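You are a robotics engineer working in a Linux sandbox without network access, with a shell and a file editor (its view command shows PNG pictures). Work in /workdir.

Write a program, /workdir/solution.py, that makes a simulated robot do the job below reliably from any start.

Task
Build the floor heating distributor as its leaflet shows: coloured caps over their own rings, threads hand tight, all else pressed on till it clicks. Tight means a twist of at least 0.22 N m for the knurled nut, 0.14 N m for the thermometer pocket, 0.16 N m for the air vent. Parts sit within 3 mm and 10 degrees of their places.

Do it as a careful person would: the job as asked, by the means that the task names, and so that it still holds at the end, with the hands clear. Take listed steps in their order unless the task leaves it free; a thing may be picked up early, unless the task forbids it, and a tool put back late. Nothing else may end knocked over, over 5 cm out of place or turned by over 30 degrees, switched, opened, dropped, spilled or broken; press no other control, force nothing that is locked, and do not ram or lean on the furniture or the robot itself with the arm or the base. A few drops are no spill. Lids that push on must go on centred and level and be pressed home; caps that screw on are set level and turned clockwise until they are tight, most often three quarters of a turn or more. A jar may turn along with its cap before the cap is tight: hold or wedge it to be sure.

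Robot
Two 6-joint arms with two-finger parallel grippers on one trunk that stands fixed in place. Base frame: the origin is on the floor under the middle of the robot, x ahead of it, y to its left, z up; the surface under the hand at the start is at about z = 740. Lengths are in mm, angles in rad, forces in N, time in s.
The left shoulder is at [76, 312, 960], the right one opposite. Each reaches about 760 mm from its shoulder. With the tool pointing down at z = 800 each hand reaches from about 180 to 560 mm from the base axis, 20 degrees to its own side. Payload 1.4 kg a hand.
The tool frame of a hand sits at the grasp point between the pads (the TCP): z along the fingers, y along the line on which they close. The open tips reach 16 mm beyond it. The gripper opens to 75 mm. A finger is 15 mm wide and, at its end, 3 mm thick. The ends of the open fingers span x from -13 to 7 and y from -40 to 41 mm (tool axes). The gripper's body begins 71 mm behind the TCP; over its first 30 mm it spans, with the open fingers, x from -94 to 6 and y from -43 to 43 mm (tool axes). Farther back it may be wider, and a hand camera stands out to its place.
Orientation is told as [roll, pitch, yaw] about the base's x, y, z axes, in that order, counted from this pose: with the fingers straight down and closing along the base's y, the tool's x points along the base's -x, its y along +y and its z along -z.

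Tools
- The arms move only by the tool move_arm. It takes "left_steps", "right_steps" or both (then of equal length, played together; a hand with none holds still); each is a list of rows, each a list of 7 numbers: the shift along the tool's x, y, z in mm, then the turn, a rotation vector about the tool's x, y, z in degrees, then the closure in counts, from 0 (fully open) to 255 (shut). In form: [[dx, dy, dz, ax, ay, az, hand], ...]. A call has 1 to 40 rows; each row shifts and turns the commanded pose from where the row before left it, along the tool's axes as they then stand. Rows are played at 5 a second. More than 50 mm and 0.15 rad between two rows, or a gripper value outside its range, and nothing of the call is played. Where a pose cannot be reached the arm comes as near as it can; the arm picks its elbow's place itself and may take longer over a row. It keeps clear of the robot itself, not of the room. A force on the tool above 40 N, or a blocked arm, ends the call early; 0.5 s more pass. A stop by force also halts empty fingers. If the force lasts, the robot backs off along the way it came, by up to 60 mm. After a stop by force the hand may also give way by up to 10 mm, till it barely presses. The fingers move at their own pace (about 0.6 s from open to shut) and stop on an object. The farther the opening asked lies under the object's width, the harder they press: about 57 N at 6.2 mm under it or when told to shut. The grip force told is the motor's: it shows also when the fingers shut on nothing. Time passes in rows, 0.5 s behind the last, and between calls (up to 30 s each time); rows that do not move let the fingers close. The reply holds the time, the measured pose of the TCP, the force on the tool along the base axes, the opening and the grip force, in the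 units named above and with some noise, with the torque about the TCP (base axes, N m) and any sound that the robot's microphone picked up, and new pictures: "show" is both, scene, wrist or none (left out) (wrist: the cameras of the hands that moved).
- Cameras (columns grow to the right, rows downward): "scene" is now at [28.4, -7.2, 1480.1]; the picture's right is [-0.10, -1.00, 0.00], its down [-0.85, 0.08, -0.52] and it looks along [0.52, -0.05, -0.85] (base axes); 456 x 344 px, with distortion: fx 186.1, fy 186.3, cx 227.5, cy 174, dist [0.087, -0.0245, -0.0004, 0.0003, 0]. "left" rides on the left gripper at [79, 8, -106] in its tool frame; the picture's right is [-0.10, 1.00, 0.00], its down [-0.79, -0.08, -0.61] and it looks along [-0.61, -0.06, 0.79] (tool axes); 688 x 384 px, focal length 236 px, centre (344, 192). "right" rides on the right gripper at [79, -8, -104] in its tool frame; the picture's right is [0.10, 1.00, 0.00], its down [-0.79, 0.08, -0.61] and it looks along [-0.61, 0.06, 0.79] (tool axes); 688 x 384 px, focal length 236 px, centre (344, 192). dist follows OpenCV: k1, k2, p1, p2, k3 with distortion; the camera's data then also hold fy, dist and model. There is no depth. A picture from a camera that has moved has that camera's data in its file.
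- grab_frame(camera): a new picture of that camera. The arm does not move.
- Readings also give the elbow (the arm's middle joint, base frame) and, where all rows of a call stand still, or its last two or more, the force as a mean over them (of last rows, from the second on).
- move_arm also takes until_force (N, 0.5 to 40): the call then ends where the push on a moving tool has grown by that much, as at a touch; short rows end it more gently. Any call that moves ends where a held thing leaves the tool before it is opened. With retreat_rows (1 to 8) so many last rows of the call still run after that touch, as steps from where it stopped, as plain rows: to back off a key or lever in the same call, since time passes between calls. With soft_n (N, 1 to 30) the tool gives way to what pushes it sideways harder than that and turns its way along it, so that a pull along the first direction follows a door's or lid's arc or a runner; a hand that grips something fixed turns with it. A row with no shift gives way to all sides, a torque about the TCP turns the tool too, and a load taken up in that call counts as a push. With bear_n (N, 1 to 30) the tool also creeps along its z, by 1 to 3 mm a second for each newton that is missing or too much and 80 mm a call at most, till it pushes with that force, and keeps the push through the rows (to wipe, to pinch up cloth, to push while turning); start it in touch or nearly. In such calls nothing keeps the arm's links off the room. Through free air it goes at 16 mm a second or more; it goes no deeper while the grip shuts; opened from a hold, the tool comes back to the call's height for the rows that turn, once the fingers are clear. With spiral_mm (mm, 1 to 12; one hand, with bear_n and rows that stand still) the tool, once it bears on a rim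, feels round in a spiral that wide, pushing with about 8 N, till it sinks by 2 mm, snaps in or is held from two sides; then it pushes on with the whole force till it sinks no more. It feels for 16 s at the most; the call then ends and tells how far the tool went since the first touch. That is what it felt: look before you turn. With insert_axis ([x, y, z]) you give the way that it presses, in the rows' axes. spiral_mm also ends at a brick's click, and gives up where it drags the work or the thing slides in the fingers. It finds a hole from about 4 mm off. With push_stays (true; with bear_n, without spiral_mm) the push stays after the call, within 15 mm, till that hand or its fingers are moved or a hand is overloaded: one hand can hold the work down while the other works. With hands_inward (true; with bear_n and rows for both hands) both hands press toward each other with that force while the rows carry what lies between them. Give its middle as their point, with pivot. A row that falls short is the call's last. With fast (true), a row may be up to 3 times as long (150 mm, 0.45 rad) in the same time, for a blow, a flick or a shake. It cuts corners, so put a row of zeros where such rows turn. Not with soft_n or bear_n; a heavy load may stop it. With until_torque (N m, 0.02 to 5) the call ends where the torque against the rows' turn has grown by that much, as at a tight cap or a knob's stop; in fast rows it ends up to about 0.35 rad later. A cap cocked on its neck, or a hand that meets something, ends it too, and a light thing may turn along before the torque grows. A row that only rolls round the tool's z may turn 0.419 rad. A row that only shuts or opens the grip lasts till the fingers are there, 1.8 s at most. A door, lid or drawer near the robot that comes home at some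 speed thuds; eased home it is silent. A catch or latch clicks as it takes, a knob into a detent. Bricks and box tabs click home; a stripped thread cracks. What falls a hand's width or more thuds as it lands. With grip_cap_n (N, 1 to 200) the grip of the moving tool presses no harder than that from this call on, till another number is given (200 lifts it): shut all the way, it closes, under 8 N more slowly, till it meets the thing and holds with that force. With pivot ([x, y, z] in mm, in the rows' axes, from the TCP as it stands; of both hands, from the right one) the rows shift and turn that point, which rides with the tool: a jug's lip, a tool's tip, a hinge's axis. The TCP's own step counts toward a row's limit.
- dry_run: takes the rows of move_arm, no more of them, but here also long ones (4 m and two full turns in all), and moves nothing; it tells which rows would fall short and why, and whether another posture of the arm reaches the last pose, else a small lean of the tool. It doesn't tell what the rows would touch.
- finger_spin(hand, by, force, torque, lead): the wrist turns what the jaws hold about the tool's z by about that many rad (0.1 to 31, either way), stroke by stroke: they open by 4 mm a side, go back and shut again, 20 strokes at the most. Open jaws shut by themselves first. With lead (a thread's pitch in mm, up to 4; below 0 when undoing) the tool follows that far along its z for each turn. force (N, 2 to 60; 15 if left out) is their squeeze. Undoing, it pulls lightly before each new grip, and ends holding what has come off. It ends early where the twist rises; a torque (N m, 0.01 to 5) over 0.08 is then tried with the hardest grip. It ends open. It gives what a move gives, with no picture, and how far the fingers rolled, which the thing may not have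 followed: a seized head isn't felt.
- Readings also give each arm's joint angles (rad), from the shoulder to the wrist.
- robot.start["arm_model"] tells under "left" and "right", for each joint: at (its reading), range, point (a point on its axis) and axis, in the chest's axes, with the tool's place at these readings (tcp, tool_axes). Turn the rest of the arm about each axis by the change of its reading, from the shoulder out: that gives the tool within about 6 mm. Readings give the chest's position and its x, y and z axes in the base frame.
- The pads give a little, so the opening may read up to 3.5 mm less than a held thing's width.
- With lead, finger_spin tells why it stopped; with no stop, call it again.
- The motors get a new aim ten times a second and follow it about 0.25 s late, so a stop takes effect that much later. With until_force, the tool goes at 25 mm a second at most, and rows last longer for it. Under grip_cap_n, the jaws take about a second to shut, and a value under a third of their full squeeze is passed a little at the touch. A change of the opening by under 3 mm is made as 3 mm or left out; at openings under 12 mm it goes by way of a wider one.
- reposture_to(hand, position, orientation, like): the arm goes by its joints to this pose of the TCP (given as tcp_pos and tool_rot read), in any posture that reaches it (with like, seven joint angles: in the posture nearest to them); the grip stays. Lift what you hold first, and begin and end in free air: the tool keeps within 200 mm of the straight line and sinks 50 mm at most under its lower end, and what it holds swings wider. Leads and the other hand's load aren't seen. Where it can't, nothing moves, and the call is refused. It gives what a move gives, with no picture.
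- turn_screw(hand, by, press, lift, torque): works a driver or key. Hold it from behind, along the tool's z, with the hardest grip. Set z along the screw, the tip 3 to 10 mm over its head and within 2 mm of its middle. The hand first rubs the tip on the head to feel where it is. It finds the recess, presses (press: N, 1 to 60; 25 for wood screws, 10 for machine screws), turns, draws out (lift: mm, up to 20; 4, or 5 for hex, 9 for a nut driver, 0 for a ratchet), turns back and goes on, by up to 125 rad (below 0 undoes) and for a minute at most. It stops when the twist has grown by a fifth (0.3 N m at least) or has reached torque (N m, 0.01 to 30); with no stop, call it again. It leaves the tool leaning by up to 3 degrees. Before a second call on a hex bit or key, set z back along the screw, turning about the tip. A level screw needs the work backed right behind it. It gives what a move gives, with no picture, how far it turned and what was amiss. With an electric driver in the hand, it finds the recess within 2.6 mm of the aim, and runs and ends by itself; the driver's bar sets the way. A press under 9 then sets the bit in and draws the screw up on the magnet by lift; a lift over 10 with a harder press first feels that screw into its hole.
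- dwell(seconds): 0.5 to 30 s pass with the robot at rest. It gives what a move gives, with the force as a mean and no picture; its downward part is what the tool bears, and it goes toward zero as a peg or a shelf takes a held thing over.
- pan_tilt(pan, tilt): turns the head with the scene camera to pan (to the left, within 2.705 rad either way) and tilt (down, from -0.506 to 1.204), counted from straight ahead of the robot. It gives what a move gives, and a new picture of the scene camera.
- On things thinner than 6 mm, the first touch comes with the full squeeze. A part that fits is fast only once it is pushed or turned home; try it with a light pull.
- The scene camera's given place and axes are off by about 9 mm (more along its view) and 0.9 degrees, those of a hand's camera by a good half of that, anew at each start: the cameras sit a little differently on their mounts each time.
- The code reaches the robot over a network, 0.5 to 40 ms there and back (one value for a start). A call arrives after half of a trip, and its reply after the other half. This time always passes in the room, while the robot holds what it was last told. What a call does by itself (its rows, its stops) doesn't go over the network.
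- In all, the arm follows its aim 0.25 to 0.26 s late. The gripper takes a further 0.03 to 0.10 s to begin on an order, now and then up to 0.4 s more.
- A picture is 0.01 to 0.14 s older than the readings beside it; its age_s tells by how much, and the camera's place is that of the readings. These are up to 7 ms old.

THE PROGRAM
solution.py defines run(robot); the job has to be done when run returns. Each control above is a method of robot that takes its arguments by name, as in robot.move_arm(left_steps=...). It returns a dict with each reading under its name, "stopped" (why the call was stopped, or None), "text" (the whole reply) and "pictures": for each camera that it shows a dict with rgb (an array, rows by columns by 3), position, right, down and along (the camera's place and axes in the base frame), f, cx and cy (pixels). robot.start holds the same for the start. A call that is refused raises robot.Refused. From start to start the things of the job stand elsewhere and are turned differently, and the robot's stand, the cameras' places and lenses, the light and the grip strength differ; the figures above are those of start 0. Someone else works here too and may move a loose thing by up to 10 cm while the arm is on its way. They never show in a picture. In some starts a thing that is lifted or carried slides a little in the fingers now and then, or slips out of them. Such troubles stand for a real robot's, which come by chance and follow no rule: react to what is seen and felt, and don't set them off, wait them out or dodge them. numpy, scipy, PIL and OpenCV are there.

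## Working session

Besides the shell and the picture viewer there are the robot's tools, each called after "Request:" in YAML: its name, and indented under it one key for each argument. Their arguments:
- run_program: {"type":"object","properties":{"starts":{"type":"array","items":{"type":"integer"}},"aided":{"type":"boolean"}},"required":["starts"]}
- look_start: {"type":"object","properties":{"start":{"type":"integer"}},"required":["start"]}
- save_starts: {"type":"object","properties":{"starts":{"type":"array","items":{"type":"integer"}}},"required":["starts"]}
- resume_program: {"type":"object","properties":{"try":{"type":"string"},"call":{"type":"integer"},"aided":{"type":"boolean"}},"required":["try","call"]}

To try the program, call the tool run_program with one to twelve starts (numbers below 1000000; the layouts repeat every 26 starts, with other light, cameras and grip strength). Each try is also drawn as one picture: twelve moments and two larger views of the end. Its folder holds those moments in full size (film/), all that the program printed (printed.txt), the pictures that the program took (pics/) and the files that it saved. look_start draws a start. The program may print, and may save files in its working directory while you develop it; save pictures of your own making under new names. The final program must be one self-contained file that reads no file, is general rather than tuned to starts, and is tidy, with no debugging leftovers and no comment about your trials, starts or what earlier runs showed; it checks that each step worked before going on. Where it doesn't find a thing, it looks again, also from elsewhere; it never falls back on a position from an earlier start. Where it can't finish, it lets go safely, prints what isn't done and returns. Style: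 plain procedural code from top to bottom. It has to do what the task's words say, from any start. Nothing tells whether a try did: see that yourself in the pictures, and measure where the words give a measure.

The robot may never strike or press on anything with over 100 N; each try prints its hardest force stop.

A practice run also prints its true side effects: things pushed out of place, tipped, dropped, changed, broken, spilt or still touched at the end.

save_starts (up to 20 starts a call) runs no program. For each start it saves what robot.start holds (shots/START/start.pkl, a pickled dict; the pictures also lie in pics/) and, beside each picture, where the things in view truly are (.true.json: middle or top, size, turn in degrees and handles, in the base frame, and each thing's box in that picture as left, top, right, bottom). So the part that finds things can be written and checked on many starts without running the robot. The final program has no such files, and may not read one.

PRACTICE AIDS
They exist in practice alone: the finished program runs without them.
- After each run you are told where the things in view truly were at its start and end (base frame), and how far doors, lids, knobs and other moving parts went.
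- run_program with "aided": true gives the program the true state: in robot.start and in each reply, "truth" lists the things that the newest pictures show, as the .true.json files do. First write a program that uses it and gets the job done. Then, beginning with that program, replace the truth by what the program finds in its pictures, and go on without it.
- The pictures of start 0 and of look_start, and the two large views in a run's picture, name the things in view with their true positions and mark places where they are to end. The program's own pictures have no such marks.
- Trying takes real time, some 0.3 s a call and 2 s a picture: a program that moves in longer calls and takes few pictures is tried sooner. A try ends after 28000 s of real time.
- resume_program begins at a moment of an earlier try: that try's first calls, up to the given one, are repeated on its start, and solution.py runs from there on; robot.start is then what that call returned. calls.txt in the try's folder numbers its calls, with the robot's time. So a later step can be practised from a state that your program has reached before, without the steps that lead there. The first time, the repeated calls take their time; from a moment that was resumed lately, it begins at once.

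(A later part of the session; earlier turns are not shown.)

Request:
run_program:
  starts: [0]
  aided: true

```text
start 0: the program ran to its end; ended at 24 s after 16 calls; force stops 0; side effects: none; picture: runs/004_start0/film.png
truly, at the start (base frame, mm): valve insert middle [700.0, 298.0, 779.0], turned 93.0 degrees; valve insert middle [658.0, 429.0, 770.0], turned -64.0 degrees; valve insert middle [697.0, 381.0, 779.0], turned 141.0 degrees; valve insert middle [566.0, 247.0, 779.0], turned -163.0 degrees; knurled nut middle [484.0, -433.0, 749.0], turned -64.0 degrees; knurled nut middle [563.0, -426.0, 758.0], turned -11.0 degrees; knurled nut middle [658.0, -380.0, 758.0], turned 101.0 degrees; knurled nut middle [652.0, -468.0, 758.0], turned -50.0 degrees; red valve cap middle [556.0, 4.0, 760.0], turned 162.0 degrees; yellow valve cap middle [382.0, 248.0, 751.0], turned -124.0 degrees; green valve cap middle [473.0, -140.0, 751.0], turned 67.0 degrees; blue valve cap middle [475.0, 6.0, 751.0], turned 18.0 degrees; thermometer pocket middle [485.0, 190.0, 753.0], turned -51.0 degrees; dial thermometer middle [469.0, 75.0, 762.0], turned -163.0 degrees; air vent middle [557.0, -371.0, 765.0], turned 41.0 degrees; vent cap middle [532.0, -142.0, 757.0], turned 174.0 degrees
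truly, at the end (base frame, mm): valve insert middle [700.0, 298.0, 779.0], turned 93.0 degrees; valve insert middle [658.0, 429.0, 770.0], turned -64.0 degrees; valve insert middle [697.0, 381.0, 779.0], turned 141.0 degrees; valve insert middle [566.0, 247.0, 779.0], turned -163.0 degrees; knurled nut middle [484.0, -433.0, 749.0], turned -64.0 degrees; knurled nut middle [563.0, -426.0, 758.0], turned -11.0 degrees; knurled nut middle [658.0, -380.0, 758.0], turned 101.0 degrees; knurled nut middle [652.0, -468.0, 758.0], turned -50.0 degrees; red valve cap middle [556.0, 4.0, 760.0], turned 162.0 degrees; yellow valve cap middle [382.0, 248.0, 751.0], turned -124.0 degrees; green valve cap middle [473.0, -140.0, 751.0], turned 67.0 degrees; blue valve cap middle [475.0, 6.0, 751.0], turned 18.0 degrees; thermometer pocket middle [485.0, 190.0, 753.0], turned -51.0 degrees; dial thermometer middle [469.0, 75.0, 762.0], turned -163.0 degrees; air vent middle [557.0, -371.0, 765.0], turned 41.0 degrees; vent cap middle [532.0, -142.0, 757.0], turned 174.0 degrees
ot', 'left_contact_force', 'left_ft_torque', 'left_gripper_width', 'left_gripper_force', 'left_joint angles', 'left_elbow', 'right_tcp_pos', 'right_tool_rot', 'right_contact_force', 'right_ft_torque', 'right_gripper_width', 'right_gripper_force', 'right_joint angles', 'right_elbow', "left joints allow a turn about the tool's z of", 'chest position', 'chest axes', 'head pan, tilt', 'truth', 'pictures'])
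GO left [470.  70. 820.] [0, 0, 0] 4 real 3.5
time_s: 22.7
left_tcp_pos: [280.4, 147.9, 873.8]
left_tool_rot: [-0.003, -0.01, -0.002]
left_contact_force: [-2.5, 1.9, 0.4]
left_ft_torque: [-0.05, 0.01, -0.01]
left_gripper_width: 75.0
left_gripper_force: 0.1
left_joint angles: [0.524, 0.201, 0.0, 2.035, 0.894, 1.574, 0.522]
left_elbow: [123.1, 264.0, 1219.0]
right_tcp_pos: [192.9, -641.6, 941.8]
right_tool_rot: [-0.005, -0.049, -0.005]
right_contact_force: [1.0, -1.9, 1.1]
right_ft_torque: [-0.04, 0.02, -0.03]
right_gripper_width: 75.0
right_gripper_force: 0.0
right_joint angles: [-1.112, 0.417, 0.0, 1.463, 1.236, 1.529, -1.105]
right_elbow: [115.8, -414.0, 1201.0]
left joints allow a turn about the tool's z of: [2.793, -1.571]
chest position: [-0.0, 0.1, 960.1]
chest axes: [[1.0, 0.0, 0.0], [0.0, 1.0, 0.0], [0.0, 0.0, 1.0]]
head pan, tilt: [-0.096, 1.025]
dict_keys(['stopped', 'text', 'time_s', 'left_tcp_pos', 'left_tool_rot', 'left_contact_force', 'left_ft_torque', 'left_gripper_width', 'left_gripper_force', 'left_joint angles', 'left_elbow', 'right_tcp_pos', 'right_tool_rot', 'right_contact_force', 'right_ft_torque', 'right_gripper_width', 'right_gripper_force', 'right_joint angles', 'right_elbow', "left joints allow a turn about the tool's z of", 'chest position', 'chest axes', 'head pan, tilt', 'truth', 'pictures'])
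time_s: 23.9
left_tcp_pos: [280.6, 147.7, 873.9]
left_tool_rot: [-0.003, -0.01, -0.002]
left_contact_force: [-2.1, 1.2, 0.2]
left_ft_torque: [0.0, 0.03, 0.0]
left_gripper_width: 75.0
left_gripper_force: 0.1
left_joint angles: [0.524, 0.201, 0.0, 2.035, 0.894, 1.573, 0.522]
left_elbow: [123.1, 264.0, 1219.0]
right_tcp_pos: [192.9, -641.5, 941.8]
right_tool_rot: [-0.005, -0.049, -0.005]
right_contact_force: [0.9, -0.9, 0.2]
right_ft_torque: [-0.02, 0.01, -0.01]
right_gripper_width: 75.0
right_gripper_force: 0.1
right_joint angles: [-1.112, 0.417, 0.0, 1.463, 1.236, 1.529, -1.105]
right_elbow: [115.8, -414.0, 1201.0]
chest position: [-0.0, 0.1, 960.1]
chest axes: [[1.0, 0.0, 0.0], [0.0, 1.0, 0.0], [0.0, 0.0, 1.0]]
head pan, tilt: [-0.002, 0.799]
```

```bash
cd /workdir; ls runs/004_start0 runs/004_start0/*/; head -c 3000 runs/004_start0/printed.txt; echo; grep -E "^GO|^right_tcp|^right_tool|stop|short|reach|allow a turn.*:" runs/004_start0/printed.txt | grep -v dict_keys | head -70; cat runs/004_start0/calls.txt | cut -c1-200
```

```text
runs/004_start0:
calls.txt
film
film.png
pics
printed.txt
solution.py

runs/004_start0/film/:
00_0s.png
01_0s.png
02_7s.png
03_7s.png
04_13s.png
05_13s.png
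06_20s.png
07_20s.png
08_24s.png
09_24s.png
10_24s.png
11_24s.png

runs/004_start0/pics/:
000_left.json
000_left.png
000_right.json
000_right.png
000_scene.json
000_scene.png
001_right.json
001_right.png
002_right.json
002_right.png
003_right.json
003_right.png
004_right.json
004_right.png
006_right.json
006_right.png
007_right.json
007_right.png
008_right.json
008_right.png
009_right.json
009_right.png
010_right.json
010_right.png
012_right.json
012_right.png
013_left.json
013_left.png
014_left.json
014_left.png
015_left.json
015_left.png
017_left.json
017_left.png
018_left.json
018_left.png
019_scene.json
019_scene.png
dict_keys(['stopped', 'text', 'time_s', 'left_tcp_pos', 'left_tool_rot', 'left_contact_force', 'left_ft_torque', 'left_gripper_width', 'left_gripper_force', 'left_joint angles', 'left_elbow', 'right_tcp_pos', 'right_tool_rot', 'right_contact_force', 'right_ft_torque', 'right_gripper_width', 'right_gripper_force', 'right_joint angles', 'right_elbow', 'chest position', 'chest axes', 'head pan, tilt', 'truth', 'pictures', 'arm_model'])
[{'name': 'valve insert', 'centre': [700.0, 298.0, 779.0], 'size': [23.0, 23.0, 60.0], 'yaw': 93.0, 'tilt': 0, 'foot_top_z': [749.0, 809.0]}, {'name': 'valve insert', 'centre': [658.0, 429.0, 770.0], 'size': [23.0, 23.0, 60.0], 'yaw': -64.0, 'tilt': 0, 'foot_top_z': [740.0, 800.0]}, {'name': 'valve insert', 'centre': [697.0, 381.0, 779.0], 'size': [23.0, 23.0, 60.0], 'yaw': 141.0, 'tilt': 0, 'foot_top_z': [749.0, 809.0]}, {'name': 'valve insert', 'centre': [566.0, 247.0, 779.0], 'size': [23.0, 23.0, 60.0], 'yaw': -163.0, 'tilt': 0, 'foot_top_z': [749.0, 809.0]}, {'name': 'knurled nut', 'centre': [484.0, -433.0, 749.0], 'size': [34.0, 32.0, 18.0], 'yaw': -64.0, 'tilt': 0, 'foot_top_z': [740.0, 758.0]}, {'name': 'knurled nut',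 'centre': [563.0, -426.0, 758.0], 'size': [34.0, 32.0, 18.0], 'yaw': -11.0, 'tilt': 0, 'foot_top_z': [749.0, 767.0]}, {'name': 'knurled nut', 'centre': [658.0, -380.0, 758.0], 'size': [34.0, 32.0, 18.0], 'yaw': 101.0, 'tilt': 0, 'foot_top_z': [749.0, 767.0]}, {'name': 'knurled nut', 'centre': [652.0, -468.0, 758.0], 'size': [34.0, 32.0, 18.0], 'yaw': -50.0, 'tilt': 0, 'foot_top_z': [749.0, 767.0]}, {'name': 'red valve cap', 'centre': [556.0, 4.0, 760.0], 'size': [36.0, 36.0, 23.0], 'yaw': 162.0, 'tilt': 0, 'foot_top_z': [749.0, 772.0]}, {'name': 'yellow valve cap', 'centre': [382.0, 248.0, 751.0], 'size': [36.0, 36.0, 23.0], 'yaw': -124.0, 'tilt': 0, 'foot_top_z': [740.0, 763.0]}, {'name': 'green valve cap', 'centre': [473.0, -140.0, 751.0], 'size': [36.0, 36.0, 23.0], 'yaw': 67.0, 'tilt': 0, 'foot_top_z': [740.0, 763.0]}, {'name': 'blue valve cap', 'centre': [475.0, 6.0, 751.0], 'size': [36.0, 36.0, 23.0], 'yaw': 18.0, 'tilt': 0, 'foot_top_z': [740.0, 763.0]}, {'name': 'thermometer pocket', 'centre': [485.0, 190.0, 753.0], 'size': [27.0, 26.0, 42.0], 'yaw': -51.0, 'tilt': 90, 'foot_top_z': [740.0, 766.0]}, {'name': 'dial thermometer', 'centre': [469.0, 75.0, 762.0], 'size': [42.0, 42.0, 44.0], 'yaw': -163.0, 'tilt': 0, 'foot_top_z': [740.0, 784.0]}, {'name': 'air vent', 'centre': [557.0, -371.0, 765.0], 'size': [32.0, 32.0, 66.0], 'yaw
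GO right [ 550. -100. 1000.] [0, 0, 0] 11 real 3.2
right_tcp_pos: [418.7, -260.5, 996.7]
right_tool_rot: [0.0, -0.005, 0.0]
right hand out of reach, approached as far as the arm can: row 6 (row 6: joint 4 at its end (1 is at the shoulder); short by 8.0 mm and 0.0 rad)
right joints allow a turn about the tool's z of: [1.92, -2.269]
GO right [700. -30. 950.] [0, -0.8, 0] 7 real 4.3
right_tcp_pos: [568.5, -192.0, 944.8]
right_tool_rot: [-0.007, -0.801, 0.005]
right joints allow a turn about the tool's z of: [1.92, -2.269]
GO right [780.   0. 930.] [0, -0.8, 0] 3 real 2.7
right_tcp_pos: [650.9, -161.4, 926.5]
right_tool_rot: [-0.009, -0.806, 0.011]
right joints allow a turn about the tool's z of: [1.92, -2.269]
GO right [ 650. -100.  900.] [0, 0, 0] 7 real 3.6
right_tcp_pos: [525.2, -257.0, 896.5]
right_tool_rot: [-0.01, -0.04, -0.005]
right hand out of reach, approached as far as the arm can: row 7 (row 7: joint 4 at its end (1 is at the shoulder); short by 6.0 mm and 0.035 rad)
right joints allow a turn about the tool's z of: [1.92, -2.094]
GO right [680. -60. 880.] [0, 0, 0] 2 real 2.2
right_tcp_pos: [528.8, -251.3, 893.5]
right_tool_rot: [-0.005, -0.05, -0.004]
right hand out of reach, approached as far as the arm can: row 1 (row 1: joint 4 at its end (1 is at the shoulder); short by 19.0 mm and 0.0 rad)
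right joints allow a turn about the tool's z of: [1.92, -2.094]
GO right [680.  20. 880.] [0, 0, 0] 2 real 2.1
right_tcp_pos: [526.8, -221.2, 892.2]
right_tool_rot: [-0.003, -0.054, -0.002]
right hand out of reach, approached as far as the arm can: row 1 (row 1: joint 4 at its end (1 is at the shoulder); short by 10.0 mm and 0.0 rad)
right joints allow a turn about the tool's z of: [1.92, -2.269]
GO right [ 500. -200.  850.] [0, 0, 0] 8 real 4.2
right_tcp_pos: [348.8, -442.9, 850.7]
right_tool_rot: [-0.007, -0.049, -0.005]
right joints allow a turn about the tool's z of: [2.618, -1.571]
GO right [ 490. -230.  800.] [0, 0, 0] 2 real 2.2
right_tcp_pos: [341.1, -470.9, 800.8]
right_tool_rot: [-0.007, -0.054, -0.005]
right joints allow a turn about the tool's z of: [2.618, -1.571]
GO right [ 560. -380.  830.] [0, 0, 0] 5 real 3.1
right_tcp_pos: [405.9, -620.4, 836.7]
right_tool_rot: [-0.007, -0.052, -0.005]
right joints allow a turn about the tool's z of: [2.793, -1.222]
GO right [ 350. -400.  950.] [0, 0, 0] 7 real 3.8
right_tcp_pos: [193.8, -642.3, 942.0]
right_tool_rot: [-0.007, -0.051, -0.005]
right joints allow a turn about the tool's z of: [3.316, -0.873]
GO left [600. 300. 900.] [0, 0, 0] 11 real 4.1
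left hand out of reach, approached as far as the arm can: row 8 (row 8: joint 4 at its end (1 is at the shoulder); short by 8.0 mm and 0.0 rad)
right_tcp_pos: [193.0, -641.7, 941.8]
right_tool_rot: [-0.005, -0.049, -0.005]
left joints allow a turn about the tool's z of: [1.92, -2.269]
GO left [690. 330. 860.] [0, 0, 0] 3 real 1.9
left hand out of reach, approached as far as the arm can: row 1 (row 1: joint 4 at its end (1 is at the shoulder); short by 31.0 mm and 0.0 rad)
right_tcp_pos: [193.0, -641.6, 941.8]
right_tool_rot: [-0.005, -0.049, -0.005]
left joints allow a turn about the tool's z of: [1.92, -2.269]
GO left [680. 170. 880.] [0, 0, 0] 5 real 2.8
left hand out of reach, approached as far as the arm can: row 4 (row 4: joint 4 at its end (1 is at the shoulder); short by 22.0 mm and 0.0 rad)
right_tcp_pos: [192.8, -641.7, 941.8]
right_tool_rot: [-0.005, -0.049, -0.007]
left joints allow a turn about the tool's z of: [2.269, -1.92]
GO left [490. 190. 810.] [0, 0, 0] 6 real 4.1
right_tcp_pos: [193.0, -641.5, 941.8]
right_tool_rot: [-0.005, -0.049, -0.005]
left joints allow a turn about the tool's z of: [2.269, -1.92]
GO left [470.  70. 820.] [0, 0, 0] 4 real 3.5
right_tcp_pos: [192.9, -641.6, 941.8]
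right_tool_rot: [-0.005, -0.049, -0.005]
left joints allow a turn about the tool's z of: [2.793, -1.571]
right_tcp_pos: [192.9, -641.5, 941.8]
right_tool_rot: [-0.005, -0.049, -0.005]
1 1.8 s move_arm
2 3.8 s move_arm
3 5.0 s move_arm
4 7.1 s move_arm
5 7.9 s move_arm
6 8.7 s move_arm
7 10.8 s move_arm
8 11.8 s move_arm
9 13.3 s move_arm
10 15.3 s move_arm
11 17.5 s move_arm
12 18.3 s move_arm
13 19.6 s move_arm
14 21.4 s move_arm
15 22.7 s move_arm
16 23.9 s pan_tilt
```

View /workdir/runs/004_start0/film.png

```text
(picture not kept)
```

```bash
cd /workdir; mkdir -p dev; cat > dev/kin0.py <<'EOF'
import pickle, numpy as np
from scipy.spatial.transform import Rotation as Rot
np.set_printoptions(precision=2,suppress=True,linewidth=200)
for s in (0,1,2,3):
  d=pickle.load(open(f'/workdir/shots/{s}/start.pkl','rb'))
  for h in ('left','right'):
    m=d['arm_model'][h]
    P=np.array(m['point']);A=np.array(m['axis']);at=np.array(m['at'])
    # bring to zero configuration
    R=np.eye(3);t=np.zeros(3);PP=[];AA=[]
    for i in range(7):
        if i==2: continue
        PP.append(R@P[i]+t);AA.append(R@A[i])
        Ri=Rot.from_rotvec(A[i]/np.linalg.norm(A[i])*(-at[i])).as_matrix()
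        t=t+R@(P[i]-Ri@P[i]);R=R@Ri
    if s<2:
      print(s,h);print(np.hstack([np.array(PP),np.array(AA)]));print(R@np.array(m['tcp'])+t, (R@np.array(m['tool_axes']).T).T)
    print(d['chest position'],d['chest axes'])
for s in range(26):
  d=pickle.load(open(f'/workdir/shots/{s}/start.pkl','rb'))
  o=[]
  for h in ('left','right'):
    c=d['pictures'][h]; R=Rot.from_euler('xyz',d[h+'_tool_rot']).as_matrix()@np.diag([-1,1,-1]); p=np.array(d[h+'_tcp_pos'])
    o.append((R.T@(c['position']-p), R.T@c['along'], R.T@c['right'], round(c['f'],1), c['cx'], c['cy'], c['rgb'].shape[:2], 'dist' in c))
  print(s,o[0],o[1][0],o[1][3], d['pictures']['scene']['position'],d['pictures']['scene']['f'],d['head pan, tilt'])
EOF
python3 dev/kin0.py | sed 's/array//g'
```

```text
0 left
[[ 60.   300.   -40.9    0.     0.    -1.  ]
 [ 80.01 300.     0.    -0.     1.     0.  ]
 [ 80.04 299.96 263.96  -0.     1.    -0.  ]
 [ 20.04 300.02 508.91  -0.     1.    -0.  ]
 [-19.49 300.01 582.89  -1.    -0.    -0.  ]
 [ 20.01 264.7  582.9   -0.     1.    -0.  ]]
[ 64.02 133.7  582.87] [[ 1.  0.  0.]
 [-0.  0.  1.]
 [ 0. -1.  0.]]
[-0.0, 0.1, 960.1] [[1.0, 0.0, 0.0], [0.0, 1.0, 0.0], [0.0, 0.0, 1.0]]
0 right
[[  60.   -300.    -40.9     0.      0.      1.  ]
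 [  79.95 -299.96    0.      0.      1.      0.  ]
 [  80.02 -300.    263.99    0.      1.      0.  ]
 [  20.03 -300.    508.99    0.      1.     -0.  ]
 [ -19.5  -300.    582.92    1.     -0.      0.  ]
 [  20.02 -264.63  582.9     0.      1.     -0.  ]]
[  64.1  -133.65  582.91] [[ 1. -0.  0.]
 [ 0. -0. -1.]
 [ 0.  1. -0.]]
[-0.0, 0.1, 960.1] [[1.0, 0.0, 0.0], [0.0, 1.0, 0.0], [0.0, 0.0, 1.0]]
1 left
[[ 60.   300.   -40.9    0.     0.    -1.  ]
 [ 80.04 299.98  -0.     0.     1.     0.  ]
 [ 79.95 299.98 263.96   0.     1.    -0.  ]
 [ 19.95 299.98 509.06   0.     1.     0.  ]
 [-19.47 300.05 583.07  -1.     0.    -0.  ]
 [ 19.93 264.76 583.02   0.     1.     0.  ]]
[ 63.99 133.75 583.03] [[ 1. -0.  0.]
 [-0. -0.  1.]
 [-0. -1. -0.]]
[-0.1, -0.1, 960.0] [[1.0, 0.0, 0.0], [0.0, 1.0, 0.0], [0.0, 0.0, 1.0]]
1 right
[[  60.   -300.    -40.9     0.      0.      1.  ]
 [  79.98 -300.01    0.     -0.      1.      0.  ]
 [  79.97 -299.98  263.99   -0.      1.     -0.  ]
 [  19.93 -299.99  509.05   -0.      1.     -0.  ]
 [ -19.51 -300.05  583.08    1.      0.     -0.  ]
 [  19.97 -264.79  583.01   -0.      1.      0.  ]]
[  63.93 -133.77  582.99] [[ 1.  0. -0.]
 [-0.  0. -1.]
 [-0.  1.  0.]]
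[-0.1, -0.1, 960.0] [[1.0, 0.0, 0.0], [0.0, 1.0, 0.0], [0.0, 0.0, 1.0]]
[-0.1, -0.2, 960.1] [[1.0, 0.0, 0.0], [0.0, 1.0, 0.0], [0.0, 0.0, 1.0]]
[-0.1, -0.2, 960.1] [[1.0, 0.0, 0.0], [0.0, 1.0, 0.0], [0.0, 0.0, 1.0]]
[-0.0, 0.1, 960.1] [[1.0, 0.0, 0.0], [0.0, 1.0, 0.0], [0.0, 0.0, 1.0]]
[-0.0, 0.1, 960.1] [[1.0, 0.0, 0.0], [0.0, 1.0, 0.0], [0.0, 0.0, 1.0]]
0 (([  79.09,    7.4 , -106.05]), ([-0.61, -0.06,  0.79]), ([-0.1,  1. , -0. ]), 235.9, 344.0, 192.0, (384, 688), False) [  79.28   -6.88 -104.04] 235.9 [  28.4   -7.2 1480.1] 186.1 [-0.096, 1.025]
1 (([  79.6 ,    7.72, -106.08]), ([-0.61, -0.06,  0.79]), ([-0.1,  1. ,  0. ]), 235.9, 344.0, 192.0, (384, 688), False) [  79.32   -8.   -106.45] 235.9 [  37.5    3.1 1490. ] 195.5 [0.037, 0.899]
2 (([  80.21,    7.88, -106.03]), ([-0.61, -0.06,  0.79]), ([-0.1,  1. ,  0. ]), 235.9, 344.0, 192.0, (384, 688), False) [  79.49   -7.88 -106.59] 235.9 [  27.8    7.6 1479.6] 167.9 [0.103, 1.031]
3 (([  79.17,    7.69, -106.19]), ([-0.61, -0.06,  0.79]), ([-0.1,  1. ,  0. ]), 235.9, 344.0, 192.0, (384, 688), False) [  79.77   -7.77 -106.13] 235.9 [  41.6  -18.7 1498.6] 187.8 [-0.211, 0.801]
4 (([  80.1 ,    7.97, -106.32]), ([-0.61, -0.06,  0.79]), ([-0.1,  1. ,  0. ]), 235.9, 344.0, 192.0, (384, 688), False) [  79.45   -8.06 -106.37] 235.9 [  30.6    8.1 1482.5] 205.9 [0.106, 0.993]
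5 (([  79.34,    7.15, -105.78]), ([-0.61, -0.06,  0.79]), ([-0.1,  1. ,  0. ]), 235.9, 344.0, 192.0, (384, 688), False) [  79.39   -7.48 -106.58] 235.9 [  34.     3.  1485.8] 219.0 [0.038, 0.951]
6 (([  79.6 ,    7.3 , -106.01]), ([-0.61, -0.06,  0.79]), ([-0.1,  1. ,  0. ]), 235.9, 344.0, 192.0, (384, 688), False) [  79.21   -7.72 -106.51] 235.9 [  25.6    2.2 1477.2] 197.5 [0.031, 1.065]
7 (([  79.7 ,    8.4 , -105.89]), ([-0.61, -0.06,  0.79]), ([-0.1,  1. , -0. ]), 235.9, 344.0, 192.0, (384, 688), False) [  79.87   -7.92 -106.79] 235.9 [  32.4   -4.2 1484.2] 196.2 [-0.054, 0.972]
8 (([  79.11,    7.25, -106.07]), ([-0.61, -0.06,  0.79]), ([-0.1,  1. ,  0. ]), 235.9, 344.0, 192.0, (384, 688), False) [  79.19   -7.56 -106.72] 235.9 [  36.1    0.2 1488.4] 215.5 [0.002, 0.92]
9 (([  80.2 ,    7.56, -106.12]), ([-0.61, -0.06,  0.79]), ([-0.1,  1. , -0. ]), 235.9, 344.0, 192.0, (384, 688), False) [  79.38   -7.8  -106.43] 235.9 [  31.5   -6.2 1483.2] 196.7 [-0.08, 0.984]
10 (([  79.99,    8.3 , -106.24]), ([-0.61, -0.06,  0.79]), ([-0.1,  1. , -0. ]), 235.9, 344.0, 192.0, (384, 688), False) [  80.1    -8.12 -106.87] 235.9 [  33.2   -5.5 1485.1] 189.0 [-0.07, 0.96]
11 (([  79.01,    7.58, -105.87]), ([-0.61, -0.06,  0.79]), ([-0.1,  1. ,  0. ]), 235.9, 344.0, 192.0, (384, 688), False) [  78.98   -7.46 -106.47] 235.9 [  32.6   15.6 1486. ] 179.9 [0.195, 0.949]
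12 (([  79.  ,    7.75, -106.24]), ([-0.61, -0.06,  0.79]), ([-0.1,  1. , -0. ]), 235.9, 344.0, 192.0, (384, 688), False) [  79.23   -7.25 -106.64] 235.9 [  24.3    7.7 1476.3] 197.7 [0.11, 1.077]
13 (([  79.04,    7.56, -106.15]), ([-0.61, -0.06,  0.79]), ([-0.1,  1. ,  0. ]), 235.9, 344.0, 192.0, (384, 688), False) [  79.61   -7.22 -106.32] 235.9 [  44.5   -4.4 1500.5] 201.4 [-0.049, 0.78]
14 (([  79.5 ,    8.52, -105.86]), ([-0.61, -0.06,  0.79]), ([-0.1,  1. ,  0. ]), 235.9, 344.0, 192.0, (384, 688), False) [  79.91   -7.73 -106.59] 235.9 [  38.1   11.2 1491.8] 225.6 [0.133, 0.88]
15 (([  79.03,    8.05, -105.94]), ([-0.61, -0.06,  0.79]), ([-0.1,  1. ,  0. ]), 235.9, 344.0, 192.0, (384, 688), False) [  79.91   -7.72 -106.3 ] 235.9 [  27.2    7.  1479. ] 224.4 [0.096, 1.04]
16 (([  78.99,    7.39, -106.15]), ([-0.61, -0.06,  0.79]), ([-0.1,  1. ,  0. ]), 235.9, 344.0, 192.0, (384, 688), False) [  79.68   -7.49 -106.52] 235.9 [  22.4   -8.  1474.7] 164.1 [-0.117, 1.1]
17 (([  79.58,    8.35, -106.17]), ([-0.61, -0.06,  0.79]), ([-0.1,  1. ,  0. ]), 235.9, 344.0, 192.0, (384, 688), False) [  79.67   -7.88 -106.53] 235.9 [  43.7   -6.3 1499.3] 196.2 [-0.07, 0.792]
18 (([  78.99,    7.9 , -106.26]), ([-0.61, -0.06,  0.79]), ([-0.1,  1. ,  0. ]), 235.9, 344.0, 192.0, (384, 688), False) [  79.78   -7.46 -106.46] 235.9 [  27.8    9.1 1479.7] 163.6 [0.122, 1.03]
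19 (([  79.97,    7.38, -106.24]), ([-0.61, -0.06,  0.79]), ([-0.1,  1. ,  0. ]), 235.9, 344.0, 192.0, (384, 688), False) [  79.29   -7.8  -106.48] 235.9 [  25.5   -4.3 1477.2] 194.1 [-0.059, 1.065]
20 (([  78.91,    7.96, -106.14]), ([-0.61, -0.06,  0.79]), ([-0.1,  1. , -0. ]), 235.9, 344.0, 192.0, (384, 688), False) [  79.87   -7.69 -106.52] 235.9 [  32.9   -5.  1484.8] 175.6 [-0.063, 0.965]
21 (([  79.97,    8.66, -106.14]), ([-0.61, -0.06,  0.79]), ([-0.1,  1. ,  0. ]), 235.9, 344.0, 192.0, (384, 688), False) [  79.42   -8.3  -106.65] 235.9 [  24.1   17.  1477.6] 166.8 [0.237, 1.059]
22 (([  80.59,    7.68, -106.07]), ([-0.61, -0.06,  0.79]), ([-0.1,  1. ,  0. ]), 235.9, 344.0, 192.0, (384, 688), False) [  79.28   -8.31 -106.62] 235.9 [  31.1   -0.7 1482.6] 198.9 [-0.009, 0.991]
23 (([  79.7 ,    7.16, -105.72]), ([-0.61, -0.06,  0.79]), ([-0.1,  1. ,  0. ]), 235.9, 344.0, 192.0, (384, 688), False) [  78.98   -7.77 -106.56] 235.9 [  28.1  -13.5 1480.7] 169.8 [-0.18, 1.018]
24 (([  79.  ,    8.02, -106.19]), ([-0.61, -0.06,  0.79]), ([-0.1,  1. , -0. ]), 235.9, 344.0, 192.0, (384, 688), False) [  79.79   -8.4  -106.57] 235.9 [  38.9   -2.5 1491.8] 182.8 [-0.03, 0.878]
25 (([  78.9 ,    8.27, -106.  ]), ([-0.61, -0.06,  0.79]), ([-0.1,  1. ,  0. ]), 235.9, 344.0, 192.0, (384, 688), False) [  79.59   -7.44 -106.33] 235.9 [  38.2   -5.7 1491.3] 211.3 [-0.068, 0.885]
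```

```bash
cd /workdir; cat > dev/base.py <<'EOF'
import numpy as np, time, os, sys, pickle
from scipy.spatial.transform import Rotation as Rot
np.set_printoptions(precision=2,suppress=True,linewidth=200)
R0=np.diag([-1.,1,-1])
SIDE={'left':1,'right':-1}
LO=np.array([-2.583,-1.536,0.035,-1.536,0.035,-2.059]);HI=np.array([3.019,2.059,3.054,1.536,3.107,2.059])
def rv(v): return Rot.from_rotvec(v).as_matrix()
def logm(R): return Rot.from_matrix(R).as_rotvec()
def rot_of(rpy): return Rot.from_euler('xyz',rpy).as_matrix()@R0
def pose(r,h): return np.array(r[h+'_tcp_pos'],float),rot_of(r[h+'_tool_rot'])
def joints(r,h): return np.delete(np.array(r[h+'_joint angles'],float),2)
def chain(h):
    s=SIDE[h]
    P=np.array([[60,300*s,960],[80,300*s,960],[80,300*s,1224],[20,300*s,1469],[20,300*s,1543],[20,300*s,1543.]])
    A=np.array([[0,0,-s],[0,1,0],[0,1,0],[0,1,0],[-s,0,0],[0,1,0.]])
    return P,A,np.array([64,133.7*s,1543]),np.array([[1,0,0],[0,0,s],[0,-s,0.]]).T
def fk(h,q,full=False):
    P,A,p,R=chain(h)
    Rc=np.eye(3);t=np.zeros(3);PP=[];AA=[]
    for i in range(6):
        PP.append(Rc@P[i]+t);AA.append(Rc@A[i])
        Ri=rv(A[i]*q[i]); t=t+Rc@(P[i]-Ri@P[i]);Rc=Rc@Ri
    if full: return Rc@p+t,Rc@R,np.array(PP),np.array(AA)
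    return Rc@p+t,Rc@R
def ik(h,p,R):
    """elbow-up solution; returns q, margin (rad; <0 unreachable)"""
    s=SIDE[h]
    W=p-44*R[:,0]-166.3*R[:,2]-np.array([60,300*s,960])
    az=np.arctan2(W[1],W[0]);Rz=rv([0,0,-az]);L=Rz@R;z=L[:,2]
    pitch=np.arctan2(z[0],z[2])%(2*np.pi)
    q5=np.arccos(np.clip(-s*z[1],-1,1))
    u=np.hypot(W[0],W[1])-20-74*np.sin(pitch);w=W[2]-74*np.cos(pitch)
    l1,l2=264,np.hypot(60,245);off=np.arctan2(60,245)
    c=(u*u+w*w-l1*l1-l2*l2)/(2*l1*l2)
    e=np.arccos(np.clip(c,-1,1))
    q2=np.arctan2(u,w)-np.arctan2(l2*np.sin(e),l1+l2*np.cos(e));q3=e+off
    x0=np.array([np.cos(pitch),0,-np.sin(pitch)])
    q6=-s*np.arctan2(np.cross(x0,L[:,0])@z,x0@L[:,0])
    q=np.array([-s*az,q2,q3,pitch-q2-q3,q5,q6])
    m=min((q-LO).min(),(HI-q).min(),e-0.25 if c<=1 else -0.25-(c-1)*5)
    return q,m
def tool(az,tilt,roll=0.):
    """fingers lean by tilt from straight down toward azimuth az; roll about own axis"""
    return rv([0,0,az])@rv([0,-tilt,0])@rv([0,0,roll])@R0
def rows_between(p0,Ra,p1,Rb,g,step=40,ang=0.13):
    w=logm(Ra.T@Rb)
    n=int(max(1,np.ceil(np.linalg.norm(p1-p0)/step),np.ceil(np.linalg.norm(w)/ang)))
    rows=[];R=Ra
    for i in range(n):
        d=R.T@((p1-p0)/n)
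        rows.append([*map(float,d),*map(float,np.degrees(w/n)),g])
        R=R@rv(w/n)
    return rows
def rows_joint(h,p0,Ra,p1,Rb,g,step=40,ang=0.12):
    q0,_=ik(h,p0,Ra);q1,m=ik(h,p1,Rb)
    n=1
    while True:
        T=[fk(h,q0+(q1-q0)*i/n) for i in range(n+1)];T[0]=(p0,Ra)
        if all(np.linalg.norm(b[0]-a[0])<step and np.linalg.norm(logm(a[1].T@b[1]))<ang for a,b in zip(T,T[1:])): break
        n+=1
    return [[*map(float,a[1].T@(b[0]-a[0])),*map(float,np.degrees(logm(a[1].T@b[1]))),g] for a,b in zip(T,T[1:])]
EOF
cat > dev/t1.py <<'EOF'
from base import *
for s in (0,1,4):
  d=pickle.load(open(f'/workdir/shots/{s}/start.pkl','rb'))
  for h in ('left','right'):
    p,R=pose(d,h);q=joints(d,h)
    print(q,ik(h,p,R),fk(h,q)[0]-p)
rng=np.random.default_rng(0)
for h in SIDE:
  for i in range(3):
    q=np.array([0,0.5,1.2,0.5,1.5,0])+rng.uniform(-.6,.6,6)
    print(np.abs(ik(h,*fk(h,q))[0]-q).max())
print('min tilt for distance from J1 axis / height')
for z in (750,780,820,850,880,920,960):
    o=[]
    for D in range(400,820,30):
        t=next((t for t in range(0,91) if ik('right',np.array([60+D,-300,z]),tool(0,np.radians(t)))[1]>0.05),-1)
        o.append(f'{D}:{t}')
    print(z,' '.join(o))
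EOF
cd dev; python3 t1.py
```

```text
[-0.67  0.07  1.7   1.37  1.58 -0.67] (array([-0.67,  0.07,  1.7 ,  1.37,  1.58, -0.67]), np.float64(0.16745094838126207)) [0.12 0.34 0.19]
[-0.49  0.08  1.69  1.36  1.58 -0.49] (array([-0.49,  0.08,  1.69,  1.36,  1.58, -0.49]), np.float64(0.17317874959333546)) [-0.05  0.16 -0.21]
[0.23 0.18 1.43 1.53 1.57 0.23] (array([0.23, 0.18, 1.43, 1.53, 1.57, 0.23]), np.float64(0.005069843375263838)) [0.11 0.08 0.01]
[-0.37  0.09  1.68  1.36  1.58 -0.37] (array([-0.37,  0.1 ,  1.69,  1.36,  1.58, -0.37]), np.float64(0.17246390021603486)) [ 0.23 -0.35  0.48]
[0.19 0.11 1.66 1.38 1.58 0.19] (array([0.19, 0.11, 1.65, 1.38, 1.58, 0.19]), np.float64(0.15890660424614023)) [-0.26  0.34  0.15]
[0.79 0.35 1.35 1.44 1.57 0.79] (array([0.79, 0.35, 1.35, 1.44, 1.57, 0.79]), np.float64(0.09971426925751414)) [ 0.05 -0.18 -0.29]
1.4432899320127035e-15
2.3314683517128287e-15
1.3322676295501878e-15
1.5543122344752192e-15
4.440892098500626e-16
2.220446049250313e-16
min tilt for distance from J1 axis / height
750 400:0 430:0 460:0 490:2 520:9 550:16 580:23 610:30 640:38 670:46 700:55 730:68 760:-1 790:-1
780 400:0 430:0 460:0 490:2 520:9 550:16 580:23 610:30 640:38 670:46 700:55 730:66 760:-1 790:-1
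820 400:0 430:0 460:0 490:4 520:11 550:18 580:25 610:32 640:39 670:47 700:55 730:66 760:85 790:-1
850 400:0 430:0 460:0 490:6 520:13 550:20 580:26 610:33 640:40 670:48 700:56 730:66 760:81 790:-1
880 400:0 430:0 460:1 490:8 520:15 550:22 580:28 610:35 640:42 670:49 700:57 730:67 760:81 790:-1
920 400:0 430:0 460:5 490:11 520:18 550:25 580:31 610:38 640:45 670:52 700:60 730:69 760:82 790:-1
960 400:1 430:5 460:10 490:16 520:22 550:29 580:35 610:42 640:48 670:55 700:63 730:72 760:84 790:-1
```

```bash
cd /workdir; cat > dev/arm.py <<'EOF'
from base import *
class Arms:
    def __init__(s,robot):
        s.robot=robot;s.r=robot.start;s.cmd={h:pose(s.r,h) for h in SIDE};s.g={h:0 for h in SIDE};s.log=[]
    def note(s,h,tag,r):
        p,R=pose(r,h)
        extra=[l for l in r['text'].split('\n') if not l.startswith(('left_','right_','chest','head','time_s')) and 'allow a turn' not in l]
        print(f"[{len(s.log)}] t={r['time_s']} {tag} {h} p={p} err={p-s.cmd[h][0]} rerr={np.degrees(logm(R@s.cmd[h][1].T))} F={r[h+'_contact_force']} T={r[h+'_ft_torque']} w={r[h+'_gripper_width']} gf={r[h+'_gripper_force']} stop={r['stopped']} {extra}",flush=True)
        s.log.append(dict(r,cmd=dict(s.cmd),tag=tag));s.r=r
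    def go(s,h,p,R,g=None,show='wrist',joint=True,step=40,still=1,**kw):
        p=np.array(p,float)
        if g is not None: s.g[h]=g
        q,m=ik(h,p,R)
        if m<0.02: print('UNREACHABLE',h,p,m);return
        rows=(rows_joint(h,*s.cmd[h],p,R,s.g[h],step) if joint else rows_between(*s.cmd[h],p,R,s.g[h],step))+[[0,0,0,0,0,0,s.g[h]]]*still
        if show: kw['show']=show
        r=s.robot.move_arm(**{h+'_steps':rows},**kw)
        s.cmd[h]=(p,R);s.note(h,'go',r)
        return r
    def save(s):
        pickle.dump(s.log,open('log.pkl','wb'))
def azim(h,p): return np.arctan2(p[1]-300*SIDE[h],p[0]-60)
EOF
cat > solution.py <<'EOF'
import sys; sys.path.insert(0,'/workdir/dev')
from arm import *
def run(robot):
    A=Arms(robot);D=np.radians
    def go(h,p,t,daz=0,roll=0,g=None):
        r=A.go(h,p,tool(azim(h,p)+D(daz),D(t),D(roll)),g=g)
        if r: print([(t['name'],t['centre']) for t in r['truth']][-3:],len(r['truth']))
    go('right',[500,-250,980],30)
    go('right',[720,-20,1030],80)
    go('right',[740,-20,960],88)
    go('right',[720,10,1000],88,-10)
    go('right',[690,-60,920],60)
    go('right',[660,-60,890],48)
    go('right',[660,20,890],58)
    go('right',[640,-180,880],36)
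    go('right',[560,-100,900],24)
    go('right',[500,-200,830],5)
    go('right',[500,-230,790],5)
    go('right',[560,-380,820],10)
    go('right',[350,-400,950],0)
    go('left',[600,300,930],30)
    go('left',[690,330,860],45)
    go('left',[660,190,880],45)
    go('left',[660,100,880],48)
    go('left',[560,230,850],15)
    go('left',[490,190,790],5)
    go('left',[470,70,820],5)
    go('left',[470,70,820],5,g=255)
    A.save()
EOF
```

```text
(no output)
```

Request:
run_program:
  starts: [0]
  aided: true

```text
start 0: the program ran to its end; ended at 36 s after 21 calls; force stops 0; side effects: none; picture: runs/005_start0/film.png
truly, at the start (base frame, mm): valve insert middle [700.0, 298.0, 779.0], turned 93.0 degrees; valve insert middle [658.0, 429.0, 770.0], turned -64.0 degrees; valve insert middle [697.0, 381.0, 779.0], turned 141.0 degrees; valve insert middle [566.0, 247.0, 779.0], turned -163.0 degrees; knurled nut middle [484.0, -433.0, 749.0], turned -64.0 degrees; knurled nut middle [563.0, -426.0, 758.0], turned -11.0 degrees; knurled nut middle [658.0, -380.0, 758.0], turned 101.0 degrees; knurled nut middle [652.0, -468.0, 758.0], turned -50.0 degrees; red valve cap middle [556.0, 4.0, 760.0], turned 162.0 degrees; yellow valve cap middle [382.0, 248.0, 751.0], turned -124.0 degrees; green valve cap middle [473.0, -140.0, 751.0], turned 67.0 degrees; blue valve cap middle [475.0, 6.0, 751.0], turned 18.0 degrees; thermometer pocket middle [485.0, 190.0, 753.0], turned -51.0 degrees; dial thermometer middle [469.0, 75.0, 762.0], turned -163.0 degrees; air vent middle [557.0, -371.0, 765.0], turned 41.0 degrees; vent cap middle [532.0, -142.0, 757.0], turned 174.0 degrees
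truly, at the end (base frame, mm): valve insert middle [700.0, 298.0, 779.0], turned 93.0 degrees; valve insert middle [566.0, 247.0, 779.0], turned -163.0 degrees; knurled nut middle [484.0, -433.0, 749.0], turned -64.0 degrees; knurled nut middle [563.0, -426.0, 758.0], turned -11.0 degrees; knurled nut middle [658.0, -380.0, 758.0], turned 101.0 degrees; knurled nut middle [652.0, -468.0, 758.0], turned -50.0 degrees; red valve cap middle [556.0, 4.0, 760.0], turned 162.0 degrees; yellow valve cap middle [382.0, 248.0, 751.0], turned -124.0 degrees; green valve cap middle [473.0, -140.0, 751.0], turned 67.0 degrees; blue valve cap middle [475.0, 6.0, 751.0], turned 18.0 degrees; thermometer pocket middle [485.0, 190.0, 753.0], turned -51.0 degrees; dial thermometer middle [469.0, 75.0, 762.0], turned -163.0 degrees; air vent middle [557.0, -371.0, 765.0], turned 41.0 degrees; vent cap middle [532.0, -142.0, 757.0], turned 174.0 degrees; butterfly handle middle [504.0, -277.0, 749.0], turned 114.0 degrees; valve kit board middle [695.0, -40.0, 761.0], turned -90.0 degrees
right p=[ 350.3 -400.5  949. ] err=[ 0.3 -0.5 -1. ] rerr=[-0.11  0.04 -0.05] F=[3.2, -1.2, 0.5] T=[-0.03, -0.03, -0.01] w=75.0 gf=0.1 stop=None []
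[('dial thermometer', [469.0, 75.0, 762.0]), ('air vent', [557.0, -371.0, 765.0]), ('vent cap', [532.0, -142.0, 757.0])] 16
[13] t=24.9 go left p=[600.1 300.9 930.5] err=[0.1 0.9 0.5] rerr=[-0.   -0.08 -0.29] F=[-3.2, 0.1, -1.4] T=[0.02, 0.01, -0.03] w=75.0 gf=0.2 stop=None []
[('dial thermometer', [469.0, 75.0, 762.0]), ('air vent', [557.0, -371.0, 765.0]), ('vent cap', [532.0, -142.0, 757.0])] 16
[14] t=26.5 go left p=[691.2 330.8 861.9] err=[1.2 0.8 1.9] rerr=[ 0.12  0.03 -0.2 ] F=[-0.6, 0.0, 1.0] T=[0.0, 0.05, -0.03] w=75.0 gf=0.0 stop=None []
[('dial thermometer', [469.0, 75.0, 762.0]), ('air vent', [557.0, -371.0, 765.0]), ('vent cap', [532.0, -142.0, 757.0])] 16
[15] t=28.0 go left p=[659.  190.  877.7] err=[-1.   0.  -2.3] rerr=[ 0.18  0.28 -0.09] F=[3.2, -0.1, 0.4] T=[-0.02, 0.03, 0.0] w=75.0 gf=0.1 stop=None []
[('dial thermometer', [469.0, 75.0, 762.0]), ('air vent', [557.0, -371.0, 765.0]), ('vent cap', [532.0, -142.0, 757.0])] 16
[16] t=29.4 go left p=[660.1  98.7 881.5] err=[ 0.1 -1.3  1.5] rerr=[-0.11 -0.1  -0.16] F=[-7.3, 2.9, -0.4] T=[-0.06, -0.08, 0.02] w=75.0 gf=0.1 stop=None []
[('dial thermometer', [469.0, 75.0, 762.0]), ('air vent', [557.0, -371.0, 765.0]), ('vent cap', [532.0, -142.0, 757.0])] 16
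[17] t=31.3 go left p=[560.4 229.9 849.8] err=[ 0.4 -0.1 -0.2] rerr=[-0.01 -0.07 -0.05] F=[1.3, -0.5, -0.9] T=[0.01, -0.06, -0.01] w=75.0 gf=0.0 stop=None []
[('dial thermometer', [469.0, 75.0, 762.0]), ('air vent', [557.0, -371.0, 765.0]), ('vent cap', [532.0, -142.0, 757.0])] 16
[18] t=32.7 go left p=[490.4 190.8 790.3] err=[0.4 0.8 0.3] rerr=[ 0.08  0.29 -0.15] F=[3.5, -0.4, 0.4] T=[-0.01, 0.02, -0.01] w=75.0 gf=0.0 stop=None []
[('dial thermometer', [469.0, 75.0, 762.0]), ('air vent', [557.0, -371.0, 765.0]), ('vent cap', [532.0, -142.0, 757.0])] 16
[19] t=34.2 go left p=[470.2  70.9 820.2] err=[0.2 0.9 0.2] rerr=[ 0.02 -0.32 -0.09] F=[-2.7, 0.1, 0.0] T=[-0.01, 0.0, 0.03] w=75.0 gf=0.0 stop=None []
[('dial thermometer', [469.0, 75.0, 762.0]), ('air vent', [557.0, -371.0, 765.0]), ('vent cap', [532.0, -142.0, 757.0])] 16
[20] t=35.6 go left p=[470.7  71.3 819.3] err=[ 0.7  1.3 -0.7] rerr=[0.01 0.01 0.01] F=[-1.9, 1.5, 0.1] T=[-0.02, -0.03, 0.03] w=0.0 gf=37.8 stop=None []
[('dial thermometer', [469.0, 75.0, 762.0]), ('air vent', [557.0, -371.0, 765.0]), ('vent cap', [532.0, -142.0, 757.0])] 16
```

```bash
cd /workdir; cat > dev/mont.py <<'EOF'
import sys,glob
from PIL import Image, ImageDraw
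# usage: mont.py out cols scale [rot] files...
out,cols,sc,rot=sys.argv[1],int(sys.argv[2]),float(sys.argv[3]),int(sys.argv[4]);fs=sys.argv[5:]
ims=[]
for f in fs:
    crop=None
    if '@' in f: f,c=f.split('@');crop=tuple(map(int,c.split(',')))
    im=Image.open(f).convert('RGB')
    if crop: im=im.crop(crop)
    if rot: im=im.rotate(180)
    im=im.resize((int(im.width*sc),int(im.height*sc)),Image.LANCZOS)
    ImageDraw.Draw(im).text((3,3),f.split('/')[-1],fill=(255,0,255))
    ims.append(im)
w=max(i.width for i in ims);h=max(i.height for i in ims)
W=Image.new('RGB',(w*cols,h*((len(ims)+cols-1)//cols)))
for k,im in enumerate(ims): W.paste(im,((k%cols)*w,(k//cols)*h))
W.save(out)
EOF
ls runs/005_start0/pics/*.png | xargs -n1 basename | tr '\n' ' '; python3 dev/mont.py v/a.png 3 0.95 1 $(ls runs/005_start0/pics/*_right.png | sed -n 2,13p); python3 dev/mont.py v/b.png 3 0.95 1 $(ls runs/005_start0/pics/*_left.png | sed -n 2,13p)
```

```text
000_left.png 000_right.png 000_scene.png 001_right.png 002_right.png 004_right.png 005_right.png 006_right.png 007_right.png 009_right.png 010_right.png 011_right.png 012_right.png 014_right.png 015_right.png 016_right.png 018_left.png 019_left.png 020_left.png 022_left.png 023_left.png 024_left.png 025_left.png 027_left.png 
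```

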